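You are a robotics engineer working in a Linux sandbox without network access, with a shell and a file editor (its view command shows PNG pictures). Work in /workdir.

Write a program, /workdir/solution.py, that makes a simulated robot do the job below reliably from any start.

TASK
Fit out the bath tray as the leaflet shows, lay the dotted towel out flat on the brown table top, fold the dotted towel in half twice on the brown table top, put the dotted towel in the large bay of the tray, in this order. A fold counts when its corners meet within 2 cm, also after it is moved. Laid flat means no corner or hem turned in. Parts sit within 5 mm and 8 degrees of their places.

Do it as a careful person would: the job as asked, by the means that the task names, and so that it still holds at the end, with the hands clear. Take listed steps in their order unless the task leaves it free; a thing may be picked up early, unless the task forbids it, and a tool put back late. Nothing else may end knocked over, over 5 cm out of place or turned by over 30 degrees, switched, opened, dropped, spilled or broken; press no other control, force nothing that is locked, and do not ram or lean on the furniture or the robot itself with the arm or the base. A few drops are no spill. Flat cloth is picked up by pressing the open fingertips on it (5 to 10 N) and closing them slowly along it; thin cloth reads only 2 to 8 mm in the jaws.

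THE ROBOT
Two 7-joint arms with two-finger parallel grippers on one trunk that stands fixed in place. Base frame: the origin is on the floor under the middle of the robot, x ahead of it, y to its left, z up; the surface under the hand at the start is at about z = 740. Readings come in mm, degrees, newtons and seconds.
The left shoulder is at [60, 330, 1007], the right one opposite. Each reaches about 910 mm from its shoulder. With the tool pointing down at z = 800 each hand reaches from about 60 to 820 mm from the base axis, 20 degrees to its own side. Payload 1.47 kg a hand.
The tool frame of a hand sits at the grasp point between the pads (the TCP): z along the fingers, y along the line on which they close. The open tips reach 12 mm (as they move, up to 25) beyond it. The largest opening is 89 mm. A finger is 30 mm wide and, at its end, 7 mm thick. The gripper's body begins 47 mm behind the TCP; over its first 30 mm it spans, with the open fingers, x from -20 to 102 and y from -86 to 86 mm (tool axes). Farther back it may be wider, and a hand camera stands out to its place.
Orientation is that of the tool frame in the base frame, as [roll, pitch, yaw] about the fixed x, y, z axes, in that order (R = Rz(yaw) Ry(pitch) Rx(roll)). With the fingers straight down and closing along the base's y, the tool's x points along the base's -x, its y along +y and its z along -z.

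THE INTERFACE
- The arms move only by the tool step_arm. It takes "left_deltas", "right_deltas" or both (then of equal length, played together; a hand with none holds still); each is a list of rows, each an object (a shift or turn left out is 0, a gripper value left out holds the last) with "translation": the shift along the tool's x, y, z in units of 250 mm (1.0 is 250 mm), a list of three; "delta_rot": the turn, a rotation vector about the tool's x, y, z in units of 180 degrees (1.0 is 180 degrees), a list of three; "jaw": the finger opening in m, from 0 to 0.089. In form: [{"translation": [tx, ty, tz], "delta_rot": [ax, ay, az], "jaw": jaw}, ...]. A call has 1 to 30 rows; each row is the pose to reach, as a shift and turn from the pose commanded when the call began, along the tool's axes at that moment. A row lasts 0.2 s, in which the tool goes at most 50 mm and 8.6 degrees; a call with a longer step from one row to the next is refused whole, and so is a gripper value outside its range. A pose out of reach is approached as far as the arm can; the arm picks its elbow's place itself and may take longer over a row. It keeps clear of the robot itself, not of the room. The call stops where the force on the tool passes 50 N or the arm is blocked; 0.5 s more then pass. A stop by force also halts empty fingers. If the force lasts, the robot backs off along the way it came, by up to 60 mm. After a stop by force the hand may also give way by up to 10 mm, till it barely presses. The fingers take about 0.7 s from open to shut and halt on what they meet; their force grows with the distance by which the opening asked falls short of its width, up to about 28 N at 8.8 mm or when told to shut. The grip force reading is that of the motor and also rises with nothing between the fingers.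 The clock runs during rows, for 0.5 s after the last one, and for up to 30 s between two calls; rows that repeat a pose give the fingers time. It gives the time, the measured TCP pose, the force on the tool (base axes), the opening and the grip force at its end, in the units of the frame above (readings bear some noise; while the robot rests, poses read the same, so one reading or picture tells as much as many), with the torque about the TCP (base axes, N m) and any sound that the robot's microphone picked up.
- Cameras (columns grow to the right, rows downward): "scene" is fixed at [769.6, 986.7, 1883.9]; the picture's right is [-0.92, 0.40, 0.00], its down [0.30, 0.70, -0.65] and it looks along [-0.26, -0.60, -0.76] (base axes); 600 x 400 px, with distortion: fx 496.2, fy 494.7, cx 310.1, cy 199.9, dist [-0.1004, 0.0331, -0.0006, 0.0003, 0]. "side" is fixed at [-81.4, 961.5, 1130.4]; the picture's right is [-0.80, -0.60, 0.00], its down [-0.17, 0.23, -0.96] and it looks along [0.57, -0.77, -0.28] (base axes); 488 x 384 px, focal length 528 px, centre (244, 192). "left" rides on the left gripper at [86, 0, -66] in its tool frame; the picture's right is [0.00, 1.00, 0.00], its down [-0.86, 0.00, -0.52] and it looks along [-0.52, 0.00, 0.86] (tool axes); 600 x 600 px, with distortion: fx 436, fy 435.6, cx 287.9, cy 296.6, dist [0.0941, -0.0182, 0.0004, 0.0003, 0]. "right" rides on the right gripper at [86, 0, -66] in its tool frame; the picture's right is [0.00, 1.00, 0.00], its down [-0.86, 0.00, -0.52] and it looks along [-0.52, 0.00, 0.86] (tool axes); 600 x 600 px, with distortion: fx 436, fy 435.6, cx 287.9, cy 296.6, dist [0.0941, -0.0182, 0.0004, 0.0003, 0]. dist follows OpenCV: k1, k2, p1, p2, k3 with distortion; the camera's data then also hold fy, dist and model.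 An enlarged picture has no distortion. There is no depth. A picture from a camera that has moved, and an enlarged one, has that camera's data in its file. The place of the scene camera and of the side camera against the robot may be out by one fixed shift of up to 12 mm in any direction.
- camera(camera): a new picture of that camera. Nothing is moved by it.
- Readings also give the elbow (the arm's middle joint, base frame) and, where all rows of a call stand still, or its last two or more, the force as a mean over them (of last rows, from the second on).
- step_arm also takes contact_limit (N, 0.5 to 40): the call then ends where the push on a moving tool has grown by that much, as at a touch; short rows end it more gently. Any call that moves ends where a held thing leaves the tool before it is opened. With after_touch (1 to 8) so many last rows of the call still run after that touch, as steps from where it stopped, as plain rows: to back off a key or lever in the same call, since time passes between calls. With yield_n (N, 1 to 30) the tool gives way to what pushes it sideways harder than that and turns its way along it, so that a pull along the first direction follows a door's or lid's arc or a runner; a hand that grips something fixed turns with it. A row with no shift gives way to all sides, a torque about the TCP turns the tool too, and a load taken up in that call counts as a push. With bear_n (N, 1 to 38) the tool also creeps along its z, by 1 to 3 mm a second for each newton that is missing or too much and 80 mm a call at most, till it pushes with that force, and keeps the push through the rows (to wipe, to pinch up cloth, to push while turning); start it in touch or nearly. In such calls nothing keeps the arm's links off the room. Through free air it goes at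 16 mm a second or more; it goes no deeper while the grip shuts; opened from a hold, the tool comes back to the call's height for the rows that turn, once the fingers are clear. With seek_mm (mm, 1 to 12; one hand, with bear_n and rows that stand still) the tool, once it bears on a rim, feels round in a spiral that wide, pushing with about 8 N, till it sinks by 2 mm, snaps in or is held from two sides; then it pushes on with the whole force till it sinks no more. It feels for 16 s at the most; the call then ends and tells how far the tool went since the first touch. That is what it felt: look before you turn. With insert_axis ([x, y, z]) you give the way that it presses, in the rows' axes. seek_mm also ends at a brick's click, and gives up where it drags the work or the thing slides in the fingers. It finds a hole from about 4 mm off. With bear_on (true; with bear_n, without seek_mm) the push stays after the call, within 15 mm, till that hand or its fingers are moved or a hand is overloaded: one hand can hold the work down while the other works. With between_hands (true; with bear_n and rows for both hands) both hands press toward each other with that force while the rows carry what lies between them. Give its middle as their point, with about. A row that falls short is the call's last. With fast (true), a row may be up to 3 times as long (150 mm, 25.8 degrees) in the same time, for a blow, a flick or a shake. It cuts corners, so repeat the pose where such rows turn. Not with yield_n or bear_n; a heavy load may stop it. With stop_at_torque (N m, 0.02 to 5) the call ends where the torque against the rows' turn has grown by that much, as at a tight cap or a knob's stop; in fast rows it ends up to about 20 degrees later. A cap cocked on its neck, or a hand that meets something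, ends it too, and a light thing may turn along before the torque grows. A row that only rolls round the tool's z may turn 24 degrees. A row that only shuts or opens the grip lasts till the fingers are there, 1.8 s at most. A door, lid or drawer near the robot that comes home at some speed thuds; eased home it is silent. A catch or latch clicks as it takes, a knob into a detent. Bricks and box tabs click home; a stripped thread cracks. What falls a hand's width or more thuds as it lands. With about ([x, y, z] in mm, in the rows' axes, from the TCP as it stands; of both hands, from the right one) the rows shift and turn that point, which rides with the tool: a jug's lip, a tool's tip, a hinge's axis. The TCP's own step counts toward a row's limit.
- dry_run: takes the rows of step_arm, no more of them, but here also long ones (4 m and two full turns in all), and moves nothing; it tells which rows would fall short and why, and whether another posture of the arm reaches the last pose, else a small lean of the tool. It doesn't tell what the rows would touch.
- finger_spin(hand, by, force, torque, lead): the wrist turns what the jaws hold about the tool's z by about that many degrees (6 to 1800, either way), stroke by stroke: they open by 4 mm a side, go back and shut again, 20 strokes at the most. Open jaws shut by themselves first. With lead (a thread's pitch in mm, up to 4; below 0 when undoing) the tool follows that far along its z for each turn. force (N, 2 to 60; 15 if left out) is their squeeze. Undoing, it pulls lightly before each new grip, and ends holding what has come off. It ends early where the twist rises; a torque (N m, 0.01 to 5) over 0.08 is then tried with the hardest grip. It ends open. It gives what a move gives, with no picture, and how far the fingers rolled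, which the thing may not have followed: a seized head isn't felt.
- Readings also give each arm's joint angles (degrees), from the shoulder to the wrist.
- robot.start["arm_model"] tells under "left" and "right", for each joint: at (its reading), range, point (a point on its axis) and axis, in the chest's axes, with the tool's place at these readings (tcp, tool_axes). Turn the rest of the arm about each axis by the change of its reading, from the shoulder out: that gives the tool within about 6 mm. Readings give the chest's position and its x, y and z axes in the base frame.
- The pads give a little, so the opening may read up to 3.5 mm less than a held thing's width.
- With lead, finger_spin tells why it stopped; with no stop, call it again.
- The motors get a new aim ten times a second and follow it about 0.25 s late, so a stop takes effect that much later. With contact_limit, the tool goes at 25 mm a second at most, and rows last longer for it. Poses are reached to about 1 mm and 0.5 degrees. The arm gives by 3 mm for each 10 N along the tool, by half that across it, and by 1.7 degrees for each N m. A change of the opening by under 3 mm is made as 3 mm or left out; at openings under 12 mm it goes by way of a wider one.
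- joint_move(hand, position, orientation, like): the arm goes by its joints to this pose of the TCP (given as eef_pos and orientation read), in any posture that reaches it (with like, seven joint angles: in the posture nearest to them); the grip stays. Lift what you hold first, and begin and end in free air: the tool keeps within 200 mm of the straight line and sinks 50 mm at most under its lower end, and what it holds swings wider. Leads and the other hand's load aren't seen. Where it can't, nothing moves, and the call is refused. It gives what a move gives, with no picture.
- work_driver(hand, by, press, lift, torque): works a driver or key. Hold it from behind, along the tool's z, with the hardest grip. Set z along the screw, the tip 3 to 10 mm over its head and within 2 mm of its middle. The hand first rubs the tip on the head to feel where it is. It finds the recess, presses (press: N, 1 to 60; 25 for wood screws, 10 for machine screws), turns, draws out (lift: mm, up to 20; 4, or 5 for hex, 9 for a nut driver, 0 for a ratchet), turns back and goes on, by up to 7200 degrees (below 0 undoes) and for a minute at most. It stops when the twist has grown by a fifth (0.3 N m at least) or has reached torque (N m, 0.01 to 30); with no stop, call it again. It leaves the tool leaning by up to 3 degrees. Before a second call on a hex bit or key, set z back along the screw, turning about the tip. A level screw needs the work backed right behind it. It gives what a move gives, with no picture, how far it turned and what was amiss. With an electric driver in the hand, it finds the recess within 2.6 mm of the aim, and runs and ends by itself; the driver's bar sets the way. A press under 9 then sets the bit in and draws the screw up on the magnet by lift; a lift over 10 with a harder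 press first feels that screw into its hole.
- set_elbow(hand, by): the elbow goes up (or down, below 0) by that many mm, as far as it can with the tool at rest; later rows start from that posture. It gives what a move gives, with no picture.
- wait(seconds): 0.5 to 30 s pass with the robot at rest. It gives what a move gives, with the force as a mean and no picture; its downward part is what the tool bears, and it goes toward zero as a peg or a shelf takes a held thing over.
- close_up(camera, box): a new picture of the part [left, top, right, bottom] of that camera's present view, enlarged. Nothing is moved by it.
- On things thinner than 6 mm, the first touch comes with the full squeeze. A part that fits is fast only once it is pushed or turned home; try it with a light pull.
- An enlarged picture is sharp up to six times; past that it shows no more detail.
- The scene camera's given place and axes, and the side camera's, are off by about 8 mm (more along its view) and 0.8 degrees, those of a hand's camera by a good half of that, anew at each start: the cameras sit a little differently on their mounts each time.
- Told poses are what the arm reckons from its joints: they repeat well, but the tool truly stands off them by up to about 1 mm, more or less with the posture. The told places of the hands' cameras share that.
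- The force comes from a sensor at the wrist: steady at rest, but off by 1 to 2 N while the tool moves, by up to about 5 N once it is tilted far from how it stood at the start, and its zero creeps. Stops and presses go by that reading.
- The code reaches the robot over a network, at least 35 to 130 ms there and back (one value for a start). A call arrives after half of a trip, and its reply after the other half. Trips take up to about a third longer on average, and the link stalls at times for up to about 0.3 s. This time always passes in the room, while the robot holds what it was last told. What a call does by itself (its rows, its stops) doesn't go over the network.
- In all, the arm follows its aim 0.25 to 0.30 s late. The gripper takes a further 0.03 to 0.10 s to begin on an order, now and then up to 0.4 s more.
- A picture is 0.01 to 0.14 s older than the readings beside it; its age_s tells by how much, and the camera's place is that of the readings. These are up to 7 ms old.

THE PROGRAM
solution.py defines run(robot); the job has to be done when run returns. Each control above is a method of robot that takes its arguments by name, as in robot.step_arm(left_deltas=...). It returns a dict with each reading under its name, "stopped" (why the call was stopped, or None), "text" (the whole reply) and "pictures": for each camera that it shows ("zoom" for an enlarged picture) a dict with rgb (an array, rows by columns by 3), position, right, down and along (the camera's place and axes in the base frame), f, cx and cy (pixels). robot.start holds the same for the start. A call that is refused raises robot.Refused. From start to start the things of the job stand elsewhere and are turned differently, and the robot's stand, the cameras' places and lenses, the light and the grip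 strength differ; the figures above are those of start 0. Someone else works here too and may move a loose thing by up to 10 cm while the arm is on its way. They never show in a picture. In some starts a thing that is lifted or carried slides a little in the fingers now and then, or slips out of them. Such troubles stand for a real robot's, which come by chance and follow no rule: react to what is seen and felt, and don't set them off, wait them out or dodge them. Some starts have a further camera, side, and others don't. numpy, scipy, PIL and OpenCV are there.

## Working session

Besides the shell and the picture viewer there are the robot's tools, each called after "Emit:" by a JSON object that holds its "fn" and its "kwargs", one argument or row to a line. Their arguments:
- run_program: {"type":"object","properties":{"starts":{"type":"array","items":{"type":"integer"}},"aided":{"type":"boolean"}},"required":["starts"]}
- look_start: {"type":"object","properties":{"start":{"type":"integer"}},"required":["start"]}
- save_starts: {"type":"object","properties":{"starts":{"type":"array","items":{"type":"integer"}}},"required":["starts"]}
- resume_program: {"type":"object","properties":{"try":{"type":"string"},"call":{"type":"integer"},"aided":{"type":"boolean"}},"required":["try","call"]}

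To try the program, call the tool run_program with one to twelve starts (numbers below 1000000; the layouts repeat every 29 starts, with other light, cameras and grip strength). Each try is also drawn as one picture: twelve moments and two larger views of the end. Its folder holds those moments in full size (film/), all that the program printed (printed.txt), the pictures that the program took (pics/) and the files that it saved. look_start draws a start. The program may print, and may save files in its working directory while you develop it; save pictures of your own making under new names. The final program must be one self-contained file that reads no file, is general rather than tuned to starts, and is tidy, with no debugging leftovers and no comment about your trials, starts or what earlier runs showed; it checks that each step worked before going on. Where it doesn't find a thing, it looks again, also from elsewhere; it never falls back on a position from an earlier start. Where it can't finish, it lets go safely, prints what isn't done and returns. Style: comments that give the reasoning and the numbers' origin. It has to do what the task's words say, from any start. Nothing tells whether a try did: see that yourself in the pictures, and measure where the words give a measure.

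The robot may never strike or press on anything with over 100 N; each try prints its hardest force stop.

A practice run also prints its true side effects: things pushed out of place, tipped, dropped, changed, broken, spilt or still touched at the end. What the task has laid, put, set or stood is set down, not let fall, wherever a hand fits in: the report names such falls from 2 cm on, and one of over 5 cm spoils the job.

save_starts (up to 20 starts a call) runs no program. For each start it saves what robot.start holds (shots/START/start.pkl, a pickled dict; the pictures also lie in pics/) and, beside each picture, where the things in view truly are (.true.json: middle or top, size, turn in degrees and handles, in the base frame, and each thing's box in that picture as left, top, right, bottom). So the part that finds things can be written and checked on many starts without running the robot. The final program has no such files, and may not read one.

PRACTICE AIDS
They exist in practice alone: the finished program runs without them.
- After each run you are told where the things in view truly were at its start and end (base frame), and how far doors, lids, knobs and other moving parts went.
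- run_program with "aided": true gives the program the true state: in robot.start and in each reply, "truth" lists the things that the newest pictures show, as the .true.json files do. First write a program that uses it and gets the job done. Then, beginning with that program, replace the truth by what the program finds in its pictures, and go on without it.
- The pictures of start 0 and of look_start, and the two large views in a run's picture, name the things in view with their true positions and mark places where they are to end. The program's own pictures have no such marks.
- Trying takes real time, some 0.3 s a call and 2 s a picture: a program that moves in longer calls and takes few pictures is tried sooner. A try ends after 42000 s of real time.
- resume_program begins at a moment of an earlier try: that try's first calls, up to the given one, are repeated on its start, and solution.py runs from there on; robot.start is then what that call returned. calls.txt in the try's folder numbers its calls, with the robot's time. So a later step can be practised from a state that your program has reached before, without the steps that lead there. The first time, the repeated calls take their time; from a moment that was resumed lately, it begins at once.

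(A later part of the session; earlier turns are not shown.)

```bash
cd /workdir; wc -l src/*.py; cat src/i_fold.py
```

```text
   238 src/a_rig.py
   165 src/b_models.py
   256 src/c_vision.py
   113 src/d_scene.py
   404 src/e_cell.py
   384 src/f_parts.py
   210 src/g_cloth.py
   447 src/h_towel.py
   607 src/i_fold.py
    17 src/z_run.py
  2841 total


# ---------------------------------------------------------------------------------------------
# Spreading, folding and stowing the towel
# ---------------------------------------------------------------------------------------------

# The ways of the folds. A row tells how far the jaws are from their last place and how high, at
# what angle the side hem then leaves them, and the share of the hand's lean toward the cloth.
# Any pull rolls the crease on for good, so the last rows follow the end of a sagging chain.
#
# In the first fold the towel is hung up and draped over the table's edge, its lower half is
# drawn out flat, and the hands come back over it.
DRAPE = np.array([(-60, 60, 30, 0.5), (-87, 190, 65, 0), (-97, 335, 90, 0), (-77, 255, 90, 0),
                  (103, 165, 110, 0), (208, 145, 115, 0), (150, 122, 95, 0), (95, 103, 75, 0),
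                  (48, 75, 55, 0.3), (17, 38, 30, 0.7), (2, 9, 0, 1)])
# In the second, the strip is first turned square again; lifting its end then draws the other in.
ARC = np.array([(-182, 18, 10, 0.9), (-182, 140, 45, 0), (-182, 265, 80, 0), (-172, 175, 90, 0),
                (-132, 148, 100, 0.3), (-70, 108, 115, 0), (-24, 48, 135, 0), (-9, 25, 160, -0.7),
                (-1, 9, 180, -1)])
INSET = 20              # from the table's edge to the hems that a fold lays down
LEAD = np.array([-4, 0, 0])     # stowing shifts the upper layers by 10; half is allowed for
TRAIL_ANGLES = (90, 100, 130, 165, 180)
HANDS = ('right', 'left')       # in the order of a frame's corners
INWARDS = toward([45, -45, 135, 225])

# Where the hands take a corner for the folds. Leaning along its own forearm would flip the right
# wrist over, and leaning straight back would bring the left one up against its shoulder.
NEAR_GRIPS = Tip(20 * LEFTWARD, AHEAD), Tip(-10 * LEFTWARD, INWARDS[1])
SIDE_GRIP = Tip(3 * AHEAD, LEFTWARD)


def trail(end, forward, drop, drag):
    """Points for the fingertips that lay down cloth which hangs `drop` below them.

    Its lower end lands while the hand is already moving on, so it trails and is not tucked under.
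    """
    marks = ((drop + drag + 25, drop + 35), (0.8 * drop + 0.9 * drag, 0.8 * drop),
             (0.42 * drop + 0.6 * drag, 0.38 * drop), (30 + 0.2 * drag, 27), (0, 7))
    return [at_height(end - back * forward, TABLE + height) for back, height in marks]


def corner_way(hand, heading, points, edges, pitches=0):
    """Poses through these points, from this heading on, with the tool's x along the edges.

    The fingers point as far down as they then can, but for their pitch toward the tool's y.
    """
    way = []
    for point, edge, (cos, sin) in zip(points, edges, toward(np.zeros(len(points)) + pitches)):
        down = unit(edge * edge[2] - UP)
        along = cos * down + sin * np.cross(down, edge)
        pose = pose_from(point, np.array([edge, np.cross(along, edge), along]).T, heading)
        heading = pose[3]
        way.append(tip_pose(hand, point, heading, pose[4:]))
    return way


def pad_edges(across, forward, angles, tilt=0.7):
    """How the pads' lower edge has to run for a held corner to stay smooth: at 45 to both hems.

    One hem goes `across` to the other hand; the other leaves at these angles from `forward`,
    downward at 90 and backward at 180. A shorter `forward` or a lesser tilt spares the wrist.
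    """
    return unit([[*across - cos * forward, tilt * sin] for cos, sin in toward(angles)])


def held_way(grasp, across, forward, points, angles, leans):
    """Poses that carry a corner or the middle of a hem, leaning toward the cloth as it lay."""
    slant = abs(grasp.tip.inward @ across) > 0.5
    edges = pad_edges(across, slant * forward, angles, slant * 0.7)
    edges *= np.sign(tool_axes(grasp.pose)[:2, 0] @ across)
    return corner_way(grasp.hand, grasp.pose[3], points, edges, -grasp.facing * leans)


def crease_pinch(corner):
    """At the strip's right end, just short of its crease, which stands up as a loop."""
    return Pinch('left', Tip(corner + (SHORT / 2 - 22) * AHEAD, LEFTWARD), 1, 2)


def top_nip(cloth, corner):
    """With both fingers on the cloth, a pinch takes the top layer alone."""
    return Tip(cloth.top_corner(corner) + 16 * corner.inward, corner.inward, free=0)


def by_hands(frame, wanted):
    """These corners of the frame, the near and then the far ones, each by the hand on its side."""
    for pair in sorted({k // 2 for k in wanted}):
        yield {HANDS[k % 2]: frame[k] for k in wanted if k // 2 == pair}


class Folder(ClothHands):
    """Each step looks first, does one thing, and gives the step that is to follow.

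    The towel is laid out beside the tray with its long hems across. Both folds bring corners
    together at the table's near edge, where the hands can take them by their faces.
    """

    def __init__(self, cell):
        super().__init__(cell)
        self.shunned = []       # places where pinching has led nowhere
        self.kept = []          # pinches that were kept from one laying down to the next
        self.touch_ups = []     # what has been tried since the towel was last laid or folded
        self.retry = None       # the step to go on with after a trouble
        self.refolds = 4        # how often a fold may still be undone for being askew
        self.by_hems = False    # whether the folded towel is taken by its hems, not by its crease
        self.corner = self.find_room()

    def tray_side(self):
        return self.cell.things[TRAY].skin[:, 1].max()

    def find_room(self):
        """Where the flat towel's far right corner had best be, for the hands to do both folds."""
        edge, points = self.cell.table_edge, self.cell.obstacles()
        tree = cKDTree(points[points[:, 2] < TABLE + 30, :2])

        def ease(y):
            right, left = map(Tip, grid([edge + INSET], (y, y + LONG)), INWARDS)
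            grasps = [('right', right, NEAR_GRIPS[0], -1), ('left', left, NEAR_GRIPS[1], -1),
                      ('right', right, SIDE_GRIP, -1, 2)]
            strain = crease_pinch(np.array([edge - 30, y])).strain
            return sum(self.grasp_for(*each).lean for each in grasps) - 3 * strain - y / 15

        def room(corner):
            towel = corner + grid(np.linspace(-SHORT, 0, 30), np.linspace(0, LONG, 30))
            return min(corner[0] - SHORT - edge, tree.query(towel)[0].min() / 2 - 10, INSET + 5)

        # It may come to lie 20 farther right than meant; the table ends 800 left of the tray.
        ys = self.tray_side() + np.arange(60, 360, 20)
        y = ys[1 + np.argmax(np.convolve([ease(y) for y in ys], (1, 1), 'valid'))]
        return max(grid(edge + SHORT + np.arange(0, 40, 3), [y]), key=room)

    # Spreading ---------------------------------------------------------------------------------

    def promise(self, pinch):
        tried = sum(norm(place - pinch.tip.place) < 55 for place in self.shunned)
        return pinch.tip.score - 0.4 * tried

    def merit(self, pair):
        """How much two pinches promise: most do two true corners with a long hem between them."""
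        left, right = (self.cell.pose(pinch.hand) if pinch.hand in self.holds else pinch.pose
                       for pinch in pair)
        line = (left - right)[:2]
        swing = wrap(angle_of(line) - 90)
        if norm(line) < 170 or abs(swing) > 120:
            return -np.inf
        merit = min(norm(line), 300) / 600 - abs(swing) / 900 - 0.8 * (norm(line) > LONG + 10)
        for pinch in pair:
            if pinch.hand not in self.holds:
                tip, to_other = pinch.tip, -SIDE[pinch.hand] * unit(line)
                merit += self.promise(pinch)
                if tip.hems is not None:
                    merit += (tip.hems @ to_other > 0.85) @ [0.5, -0.3]
                # Turning to the hang should not wind the cloth round.
                twist = wrap(angle_of(tip.inward) - angle_of(to_other))
                merit -= abs(pinch.pose[3] - 180 * SIDE[pinch.hand] - swing - twist) / 600
        return merit

    def choose(self, tips):
        """Pinches for the empty hands; a single one if no two hands can take it at once."""
        options = {}
        for hand in SIDE:
            pinches = (Pinch(hand, tip, facing) for tip in tips for facing in (1, -1))
            options[hand] = ([self.holds[hand]] if hand in self.holds
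                             else list(filter(self.can_pinch, pinches)))
        best = max(itertools.product(*options.values()), key=self.merit, default=None)
        if best and self.merit(best) > -1:
            # The near one first: it can then lean out from under the other's forearm.
            return sorted((pinch for pinch in best if pinch.hand not in self.holds),
                          key=lambda pinch: pinch.pose[0])
        singles = options['left'] + options['right']
        if self.holds or not singles:
            raise Trouble('the towel offers no place to take it by')
        return [max(singles, key=self.promise)]

    def stretch(self):
        """Hang the towel between the hands and part them till it is taut; gives the span."""
        cell = self.cell
        poses = {hand: cell.pose(hand) for hand in SIDE}
        left, right = (fingertips(pose) for pose in poses.values())
        apart, swing = norm((left - right)[:2]), wrap(angle_of(left - right) - 90)
        span = min(apart - 10, 330)
        start, top = (left + right) / 2, at_height(self.corner + [-260, LONG / 2], TABLE + 330)
        ways = {hand: [] for hand in SIDE}
        for share, rise in ((0, 0.25), (0.25, 0.65), (0.5, 0.9), (0.75, 1), (1, 1)):
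            middle = start + (top - start) * [share, share, rise]
            half = toward(90 + (1 - share) * swing) * (apart + rise * (span - apart)) / 2
            for hand, pose in poses.items():
                heading = pose[3] + share * (180 * SIDE[hand] - pose[3])
                ways[hand].append(tip_pose(hand, middle + [*SIDE[hand] * half, 0], heading))
        self.carry(kept_apart(ways), 45)
        cell.glide({hand: shifted(way[-1], [0, SIDE[hand] * (440 - span) / 2, 0])
                    for hand, way in ways.items()}, step=5, contact_limit=2.5)
        return norm(fingertips(cell.pose('left')) - fingertips(cell.pose('right')))

    def lay(self, span, drop, drag, facings=None):
        """Go from the hang down and ahead to where the far hem is to lie."""
        def ways(hand, shift):
            side = SIDE[hand]
            end = self.corner + shift + [-0.7 * BITE, 0.7 * BITE + span * (side > 0)]
            # Dragging draws the near hem out; the hands keep 180 from the robot's middle.
            points = trail(end, AHEAD, drop, min(drag, end[0] - drop - 205))
            for swing, lean in itertools.product((1, 0.6), (0, 12, 24)):    # away from the leaflet
                edges = np.eye(3)[[0] * len(points)]
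                if facings:
                    edges = facings[hand] * pad_edges(-side * LEFTWARD, swing * AHEAD, TRAIL_ANGLES)
                way = corner_way(hand, 180 * side, points, edges)
                way[2:] = [tip_pose(hand, point, pose[3], pose[4:] + lean * AHEAD)
                           for point, pose in zip(points[2:], way[2:])]
                if self.is_clear(hand, way, 14):
                    yield way

        shifts = ([0, 0], [-8, 10], [10, -10], [-16, 25], [30, 0], [-30, 45], [-45, 70])
        plans = ({hand: next(ways(hand, shift), None) for hand in SIDE} for shift in shifts)
        self.carry(self.first_clear(plan for plan in plans if all(plan.values())), 35)

    def lay_open(self, span):
        """Lay it by a diagonal or a short hem, so that its other two corners lie open.

        By a diagonal, the half that hung toward the robot ends on top. The hand whose long hem
        runs along that half keeps its hold, and the other is to take that hem's far end.
        """
        keeper, drop = 'right', LONG - 25
        if span > LONG - 50:
            keeper, drop = min(HANDS, key=lambda hand: self.holds[hand].long_side), 245
        self.lay(span - 10, drop, min(self.corner[0] - self.cell.table_edge - drop - 50, 30))
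        pinch, freed = self.holds[keeper], [OTHER[keeper]]
        if pinch.tip.hems is None and span < 430 or self.kept.count(pinch) == 2:
            freed.append(keeper)
        self.kept.append(pinch)
        self.shunned = [self.cell.place(freed[0])[:2]]
        for hand in freed:
            self.let_go(hand, SIDE[hand] * LEFTWARD)

    def draw_out(self, hand):
        """Lift the towel with one hand, and lay it down at its full length along the table."""
        cell = self.cell
        if self.holds.pop(OTHER[hand], None):
            cell.grip(OPEN, OTHER[hand])
        cell.park(OTHER[hand])
        pose, outward = cell.pose(hand), SIDE[hand] * LEFTWARD
        roll = np.clip(wrist_roll(hand, pose), -150, 150)

        def with_roll(point):
            heading = angle_of(point - shoulder(hand)) + SIDE[hand] * (180 + roll)
            return tip_pose(hand, point, heading)

        end = np.array([self.corner[0] - 190, self.tray_side() + 330]) + 235 * outward
        ways = self.first_clear({hand: list(map(with_roll, trail(end, outward, 390, drag)))}
                                for drag in (20, -50, -110))
        cell.travel(hand, with_roll(at_height(fingertips(pose), TABLE + 430)))
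        self.carry(ways, 45)
        self.centre = end - 210 * outward
        self.let_go(hand, outward)

    def put_down(self):
        """Leave the towel to the hand that more surely has a corner."""
        self.draw_out(max(self.holds, key=lambda hand: self.holds[hand].tip.score))

    def pick_up(self):
        """The heap's two points that lie farthest apart are the ends of a diagonal."""
        pairs = itertools.combinations(self.overview().tips(), 2)
        ends = max(pairs, key=lambda pair: norm(pair[0].place - pair[1].place)
                   + 100 * sum(min(tip.score, 0.3) for tip in pair))
        pinches = self.choose(ends)
        if len(pinches) == 2:
            self.take(*pinches)
            return self.shake_out()
        if len(self.touch_ups) == 2:
            return self.spread
        # Its far end is too close to the leaflet, and is swung round the near one by 30 degrees.
        self.touch_ups.append('swing')
        far = max(ends, key=lambda tip: tip.place[0])
        self.slide({'right': far}, {'right': [(-45, 130)]}, TABLE + 4 * LAYER, 45)
        return self.pick_up

    def spread(self, corners=()):
        """Take the towel by two points, or by these near corners, and lay it down anew."""
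        tips = [Tip(corner.bite(max(corner.missing - 3, 0)), corner.inward) for corner in corners]
        grasps = self.near_grasps(tips) if tips else ()
< truncated lines 291-340 >
...lacks[2] > slacks[3] else frame[2:]
            # 10 mm past taut and back, so that the cloth does not snap back.
            pulls = np.outer(slacks[2:].max() + [10, 3], unit(left.place - right.place)) / 2
            self.slide({'right': right, 'left': left}, {'right': -pulls, 'left': pulls})
        else:
            return self.fold(frame[:2])
        return self.smooth

    # Folding -----------------------------------------------------------------------------------

    def unrolled(self, frame, depth):
        """An overhanging hem droops and so seems short; the far side tells where it ends."""
        for near, far in zip(frame[:2], frame[2:]):
            if near.place[0] < self.cell.table_edge - 8:
                near.place[0] = min(near.place[0], far.place[0] - depth + 3)
                near.missing -= 6
        return frame

    def may_refold(self):
        self.refolds -= 1
        return self.refolds >= 0

    def gap(self, cloth, corner, excess):
        """About how far apart the layers' corners are; over the table's edge there is no telling.

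        A short top layer shows as such; a long one adds half of its excess to the folded towel.
        """
        gap = max(norm(cloth.top_corner(corner) - corner.place) + 3, corner.missing + 4, 2 * excess)
        return gap * (corner.place[0] > self.cell.table_edge)

    def near_grasps(self, corners):
        """For the flat towel's near corners; sliding them out also squares them with the edge."""
        right, left = (corner.place for corner in corners)
        middle, grasps = max((right + left)[1] / 2, self.corner[1] + LONG / 2 - 20), []
        for hand, corner, inward, grip in zip(HANDS, corners, INWARDS, NEAR_GRIPS):
            place = np.array([corner.place[0], middle + SIDE[hand] * norm(left - right) / 2])
            scoop = self.grasp_for(hand, Tip(place, inward), grip, -1)
            near = scoop.lean and norm(scoop.corner.place - corner.place) < 130
            grasps.append(scoop if near else self.fitting(hand, corner, -1, 1))
        return grasps

    def clear_way(self, hand, ways):
        return self.first_clear({hand: way} for way in ways)[hand]

    def stray(self, hand, mate):
        """Look how far from its expected place the corner below this hand has come to lie."""
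        return np.array([*Cloth(self.cell.look(hand), mate.place, 130).stray(mate), 0])

    def fold(self, corners):
        """Take the near corners, turn the far half under, and lay them on that half's corners."""
        places = grid([self.cell.table_edge + INSET], self.corner[1] + np.array([1, LONG - 1]))
        mates = dict(zip(HANDS, map(Tip, places, INWARDS)))
        ahead, height, angles, shares = DRAPE.T

        def ways(grasp):
            # The rows are for jaws 16 from the hem; a deeper bite shrinks them about the crease.
            x, y = mates[grasp.hand].place + [SHORT / 2, grasp.jaws[1]]
            scale = (SHORT / 2 - grasp.jaws[0]) / (SHORT / 2 - 16)
            x = x + scale * (ahead + 16 - SHORT / 2)
            # The hands keep 185 from the robot's middle, and if need be lean off the leaflet.
            points = np.c_[np.maximum(x, 185), y + 0 * x, TABLE + LAYER + scale * height]
            for away, lean in itertools.product((0, 15, 30), (45, 30, 15, 0)):
                leans = np.maximum(lean * shares, away * (ahead > 100))
                yield held_way(grasp, -SIDE[grasp.hand] * LEFTWARD, AHEAD, points,
                               np.minimum(angles, 115 - away), leans)

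        self.take_by_faces(corners, self.near_grasps(corners))
        way = {hand: self.clear_way(hand, ways(self.holds[hand])) for hand in HANDS}
        self.carry({hand: poses[:-3] for hand, poses in way.items()})
        self.centre = places.mean(0) + SHORT / 4 * AHEAD
        strays = {hand: self.stray(hand, mate) for hand, mate in mates.items()}
        self.carry({hand: [shifted(pose, strays[hand]) for pose in poses[-3:]]
                    for hand, poses in way.items()}, 20)
        self.retry, self.touch_ups = self.fold_again, []
        self.withdraw({hand: -grasp.tip.inward for hand, grasp in self.holds.items()})
        return self.fold_again

    def fold_again(self):
        """Fold the strip's right end over: its corners in one hand, its crease in the other."""
        cell, top = self.cell, TABLE + 2 * LAYER
        cloth = self.overview(440, top)
        frame = self.unrolled(cloth.frame(), SHORT / 2)
        if misfit(frame, SHORT / 2, LONG) > 30:
            return self.unfold
        gaps = [self.gap(cloth, frame[k], sides(frame)[k] - SHORT / 2) for k in (0, 1)]
        curled = [k for k in (0, 1) if gaps[k] > 13 and self.touch_ups.count(k) < 1 + (gaps[k] > 19)]
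        if curled:
            self.touch_ups += curled
            self.iron(next(by_hands(frame, curled)), top)
            return self.fold_again
        if max(gaps) > 19 and self.may_refold():
            return self.unfold
        corner = Tip(frame[0].place, INWARDS[0])
        grasp = self.grasp_for('right', corner, SIDE_GRIP, -1, 2)
        self.take_by_faces([corner], [grasp], top)
        if cell.opening('right') < 2.15 and self.may_refold():      # two layers read 2.3 to 3
            self.take(*self.choose([top_nip(cloth, frame[1])]))
            return self.shake_out()
        self.take(crease_pinch(self.holds['right'].tip.place - SIDE_GRIP.place))
        right, left = (self.holds[hand] for hand in HANDS)
        # The other end is drawn in as far as the tray allows, for the right hand has to get there.
        mate = Tip(np.array([cell.table_edge + INSET + 20, max(85, self.tray_side() + 235)]),
                   INWARDS[1])
        aside, height, angles, shares = ARC.T
        points = mate.place + SIDE_GRIP.place + np.outer(aside - right.jaws[1], LEFTWARD)
        points[:2, 1] += np.array([1, 0.5]) * (right.tip.bite(right.bite)[1] - 8 - points[0, 1])
        points = at_height(points, top + height)
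        # The pinch has gathered some 8 mm of the hem between the hands, and holds it farther in.
        beside = points + np.c_[left.tip.place[0] - right.tip.place[0] - 8 + 0 * aside,
                                (left.jaws - right.jaws)[1] * toward(angles) * [1, -1]]
        rights = self.clear_way('right', (held_way(
            right, AHEAD, LEFTWARD, points, angles, lean * shares) for lean in (45, 35, 25, 15, 0)))
        leans = np.interp(angles, (90, 135), (0, -30))
        lefts = held_way(left, AHEAD, LEFTWARD, beside, angles, leans)
        # Leaning, the right wrist would meet the left forearm; so it waits till the left is done.
        ways = self.first_clear([{'right': [*rights[:-2], shifted(rights[-3], [8, 0, 0])],
                                  'left': [*lefts[:-2], lefts[-1]]}])
        self.carry({hand: way[:-3] for hand, way in ways.items()})
        self.centre = mate.place + [SHORT / 4, -LONG / 4]
        self.by_hems = False
        stray = self.stray('right', mate) + LEAD
        self.carry({hand: [shifted(pose, stray) for pose in way[-3:]]
                    for hand, way in ways.items()}, 20)
        self.retry = self.stow
        self.withdraw({'left': LEFTWARD})
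        cell.park('left')
        self.carry({'right': [shifted(pose, stray) for pose in rights[-2:]]}, 20)
        self.withdraw({'right': LEFTWARD})
        return self.stow

    def unfold(self):
        """A pinch with both fingers on the cloth takes the top layer alone; the rest falls open.

        A strip is so taken by both ends of its upper hem, which may lay it flat at once.
        """
        cloth = self.overview(440)
        frame = cloth.frame()
        if misfit(frame, SHORT / 2, LONG) < 30:
            self.take(*self.choose([top_nip(cloth, corner) for corner in frame[:2]]))
            return self.shake_out()
        frame.sort(key=lambda corner: norm(cloth.top_corner(corner) - corner.place))
        pinches = [Pinch('right', Tip(corner.bite(depth), corner.inward, free=0), facing, 2)
                   for depth in (30, 60) for corner in frame for facing in (-1, 1)]
        self.take(next(filter(self.can_pinch, pinches), pinches[0]))
        return self.shake_out()

    # Stowing -----------------------------------------------------------------------------------

    def swivel(self, middle, angle, top):
        """Press the open fingertips on the folded towel and turn it from this angle to along x."""
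        cell = self.cell
        cell.park('left')
        goal = np.maximum(middle, (cell.table_edge + 125, self.tray_side() + 155))
        start, end = (np.array([*place, top + tip_length(70), heading, 0, 0])
                      for place, heading in ((middle, angle - 90), (goal, -90)))
        cell.travel('right', shifted(start, 70 * UP), 70)
        press = (self.touch('right', start, 70, 25) - start)[:3] - 2.5 * UP
        start, end = shifted(start, press), shifted(end, press)
        moved = shifted(start, (end - start)[:3])
        self.first_clear([{'right': [start, moved, end]}], 70)
        cell.move({'right': [start, start, moved, end, end, shifted(end, 20 * UP)]}, step=9)
        cell.move({'right': shifted(end, 100 * UP)})
        self.centre = goal

    def stow(self):
        """Turn the second fold's crease to the table's edge, take it there, and lay it in the bay.

        Held by the middle of that stiff edge the towel hangs flat, and as it is trailed in over
        the tray's near wall, its corners come last and cannot be tucked under. The hand turns
        right round on the way: with the same side up, the bends in taking and laying cancel out,
        while they would otherwise stagger the layers by 4 mm each.
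        """
        cell, top = self.cell, TABLE + 4 * LAYER
        cloth = self.overview(340, top)
        frame = cloth.frame()
        crosswise = misfit(frame, SHORT / 2, LONG / 2) < 30
        if crosswise:
            if self.gap(cloth, frame[1], sides(frame)[2] - LONG / 2) > 21 and self.may_refold():
                return self.unfold
        elif misfit(self.unrolled(frame, LONG / 2), LONG / 2, SHORT / 2) > 30:
            return self.unfold
        places = np.array([corner.place for corner in frame])
        angle = angle_of(((-1, 1, -1, 1) if crosswise else (-1, -1, 1, 1)) @ places)
        if abs(angle) > 10:
            self.swivel(places.mean(0), angle - 180 * (crosswise and self.by_hems), top)
            return self.stow
        corner = Tip(np.array([places[:2, 0].min(), places[1, 1]]), INWARDS[1])
        crease = Tip((places[0] - places[1]) * LEFTWARD / 2, toward(angle))
        cell.view_tray()
        grasp, tray = self.grasp_for('right', corner, crease, -1, 2), cell.things[TRAY]
        floor = tray.world(BAY_FLOOR)
        lift = [tip_pose('right', at_height(grasp.tip.bite(ahead), TABLE + height), grasp.pose[3],
                         share * grasp.lean * crease.inward)
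                for ahead, height, share in ((55, 60, 0.5), (100, 150, 0), (150, 305, 0))]

        def way_in(lean):
            """A pause for it to hang still, then down outside of the wall and round its rim.

            A sharp bend at the jaws would stay, so a hand that cannot lean lets go higher up.
            """
            marks = (*[(-170, 300, 0)] * 6, (-170, 200, 0), (-85, 170, 0), (-10, 115, 0.3),
                     (40, 68, 0.7), (99 - grasp.jaws[0], 46 - 0.6 * lean, 1))
            way = [tip_pose('right', floor + tray.axes @ [ahead, 0, height], wrap(tray.yaw) - 270,
                            -share * lean * tray.axes[:2, 0]) for ahead, height, share in marks]
            return {'right': [*way, backed_off(way[-1], 70)]}

        way = self.first_clear(map(way_in, (35, 25, 15, 0)), 26)['right']
        self.take_by_faces([corner], [grasp], top)
        if grasp.lean and cell.opening('right') > 8.5 and not self.by_hems:
            # The crease has bunched up, and its inner layers would slide out of the outer one.
            self.by_hems = True
            self.withdraw({'right': -AHEAD})
            self.swivel(grasp.tip.bite(LONG / 4), -90, top)
            return self.stow
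        self.carry({'right': lift + way[:-1]})
        self.centre, self.retry, self.touch_ups, self.holds = floor[:2], self.inspect, [], {}
        cell.grip(26, 'right')
        cell.move({'right': way[-1]}, step=12)
        return self.inspect

    def inspect(self):
        """The folded towel has to lie whole within the bay."""
        tray = self.cell.things[TRAY]
        floor = tray.world(BAY_FLOOR)
        top = floor[2] + 4 * LAYER
        cloth = self.overview(400, top)
        frame = cloth.frame()
        side = int(self.by_hems)    # the corners are now at the near right, or else the far left
        gap = self.gap(cloth, frame[3 * side], sides(frame)[side] - LONG / 2 - 3)
        if misfit(frame, LONG / 2, SHORT / 2) > 30 or gap > 23 and self.may_refold():
            return self.unfold
        beyond = abs(tray.local(at_height(cloth.outline, top)) - BAY_FLOOR)[:, :2] - BAY_SIZE / 2
        if beyond.max() < 4:
            return None
        self.slide({'right': Tip(self.centre - 34 * AHEAD, AHEAD)},
                   {'right': [floor[:2] - self.centre]}, top)
        return self.inspect

    def recover(self):
        """Let go of what lies on the table, lay down what still hangs, and draw back."""
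        cell = self.cell
        self.holds = {hand: pinch for hand, pinch in self.holds.items() if self.has_cloth(hand)}
        with contextlib.suppress(*TROUBLES):
            for hand in SIDE:
                if cell.place(hand)[2] < TABLE + 80:
                    self.holds.pop(hand, None)
                    cell.grip(max(cell.opening(hand), 30), hand)
                    back = backed_off(cell.pose(hand), 50)
                    cell.glide({hand: [back, lifted_to(back, TABLE + 150)]})
            if self.holds:
                self.put_down()
            for hand in SIDE:
                cell.park(hand)
        if not self.holds:
            with contextlib.suppress(Trouble):
                cell.straighten()

    def run(self):
        """Go from step to step; if one keeps leading nowhere, shake the towel out and begin anew.

        Tells if the towel is stowed. One pass takes some 15 steps, so there is room for five.
        """
        step, repeats = self.pick_up, 0
        self.recover()
        for _ in range(75):
            self.retry = step
            try:
                following = step()
            except TROUBLES as trouble:
                print(f'Trying again: {trouble}.')
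                following, repeats = self.retry, repeats + 3
                self.recover()
            if following is None:
                return True
            repeats = repeats + (step != self.smooth) if following == step else 0
            if repeats >= 10:
                following, repeats = self.spread if step == self.unfold else self.unfold, 0
            step = following
        self.recover()
        return False
```

```bash
cd /workdir; sed -n 268,325p src/i_fold.py; cat src/z_run.py
```

```text
            return self.spread
        # Its far end is too close to the leaflet, and is swung round the near one by 30 degrees.
        self.touch_ups.append('swing')
        far = max(ends, key=lambda tip: tip.place[0])
        self.slide({'right': far}, {'right': [(-45, 130)]}, TABLE + 4 * LAYER, 45)
        return self.pick_up

    def spread(self, corners=()):
        """Take the towel by two points, or by these near corners, and lay it down anew."""
        tips = [Tip(corner.bite(max(corner.missing - 3, 0)), corner.inward) for corner in corners]
        grasps = self.near_grasps(tips) if tips else ()
        if grasps and all(grasp.lean for grasp in grasps):
            self.take_by_faces(tips, grasps)
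        else:
            pinches = self.choose(tips or self.overview().tips())
            self.shunned += [pinch.tip.place for pinch in pinches]
            self.take(*pinches)
        return self.shake_out()

    def shake_out(self):
        """Hang up what the hands have, and lay it down; their span tells which points it is."""
        cell = self.cell
        self.shunned, self.touch_ups = [], []
        self.centre = self.corner + [-SHORT / 2, LONG / 2]
        facings = {hand: pinch.long_side or np.sign(
            cell.axes(hand)[:, 0] @ (cell.place(OTHER[hand]) - cell.place(hand)))
            for hand, pinch in self.holds.items()}
        span = self.stretch() if len(self.holds) == 2 else 0
        # Between the jaws a short hem spans about 270, a long one 360 and a diagonal 440.
        if 320 < span < 400:
            self.lay(span - 1, SHORT - 0.7 * BITE, 100, facings)
            # If it does not lie flat now, one of these two was no true corner.
            self.shunned = [cell.place(hand)[:2] for hand in SIDE] * 3
            for hand, side in SIDE.items():
                self.let_go(hand, unit(AHEAD + side * LEFTWARD))
            return self.smooth
        if span > 235:
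            self.lay_open(span)
        else:
            self.put_down()
        return self.spread

    def smooth(self):
        """See to the corners and pull out wrinkles; fold the towel once it lies flat."""
        cloth, done = self.overview(), self.touch_ups
        frame = self.unrolled(cloth.frame(), SHORT)
        turned_in = [k for k in range(4) if frame[k].missing > 7.5]
        slacks = [SHORT, SHORT, LONG, LONG] - sides(frame)
        if slacks.max() > 50 or cloth.area < 0.88 * LONG * SHORT:
            return self.unfold if misfit(frame, SHORT / 2, LONG) < 30 else self.spread
        if turned_in and all(done.count(k) < 2 for k in turned_in):
            done += turned_in
            for corners in by_hands(frame, turned_in):
                self.iron(corners, depth=np.clip(40 + 2 * max(
                    corner.missing for corner in corners.values()), 55, 95))
        elif turned_in or slacks[:2].max() > 18 or cloth.area < 0.95 * LONG * SHORT:
            # What strokes don't bring out is tucked under; taken by its near hem, it turns over.
            return self.spread(frame[:2])


def run(robot):
    cell = Cell(robot)
    for _ in range(3):
        try:
            cell.survey()
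            break
        except TROUBLES as trouble:
            print(f'Trying again: {trouble}.')
    else:
        print('Not done: the table could not be surveyed, so nothing was touched.')
        return
    for shape in Fitter(cell).fit_out():
        print(f'Not done: the {shape.name} is not in its place.')
    if not Folder(cell).run():
        print('Not done: the towel does not lie folded in the large bay.')
```

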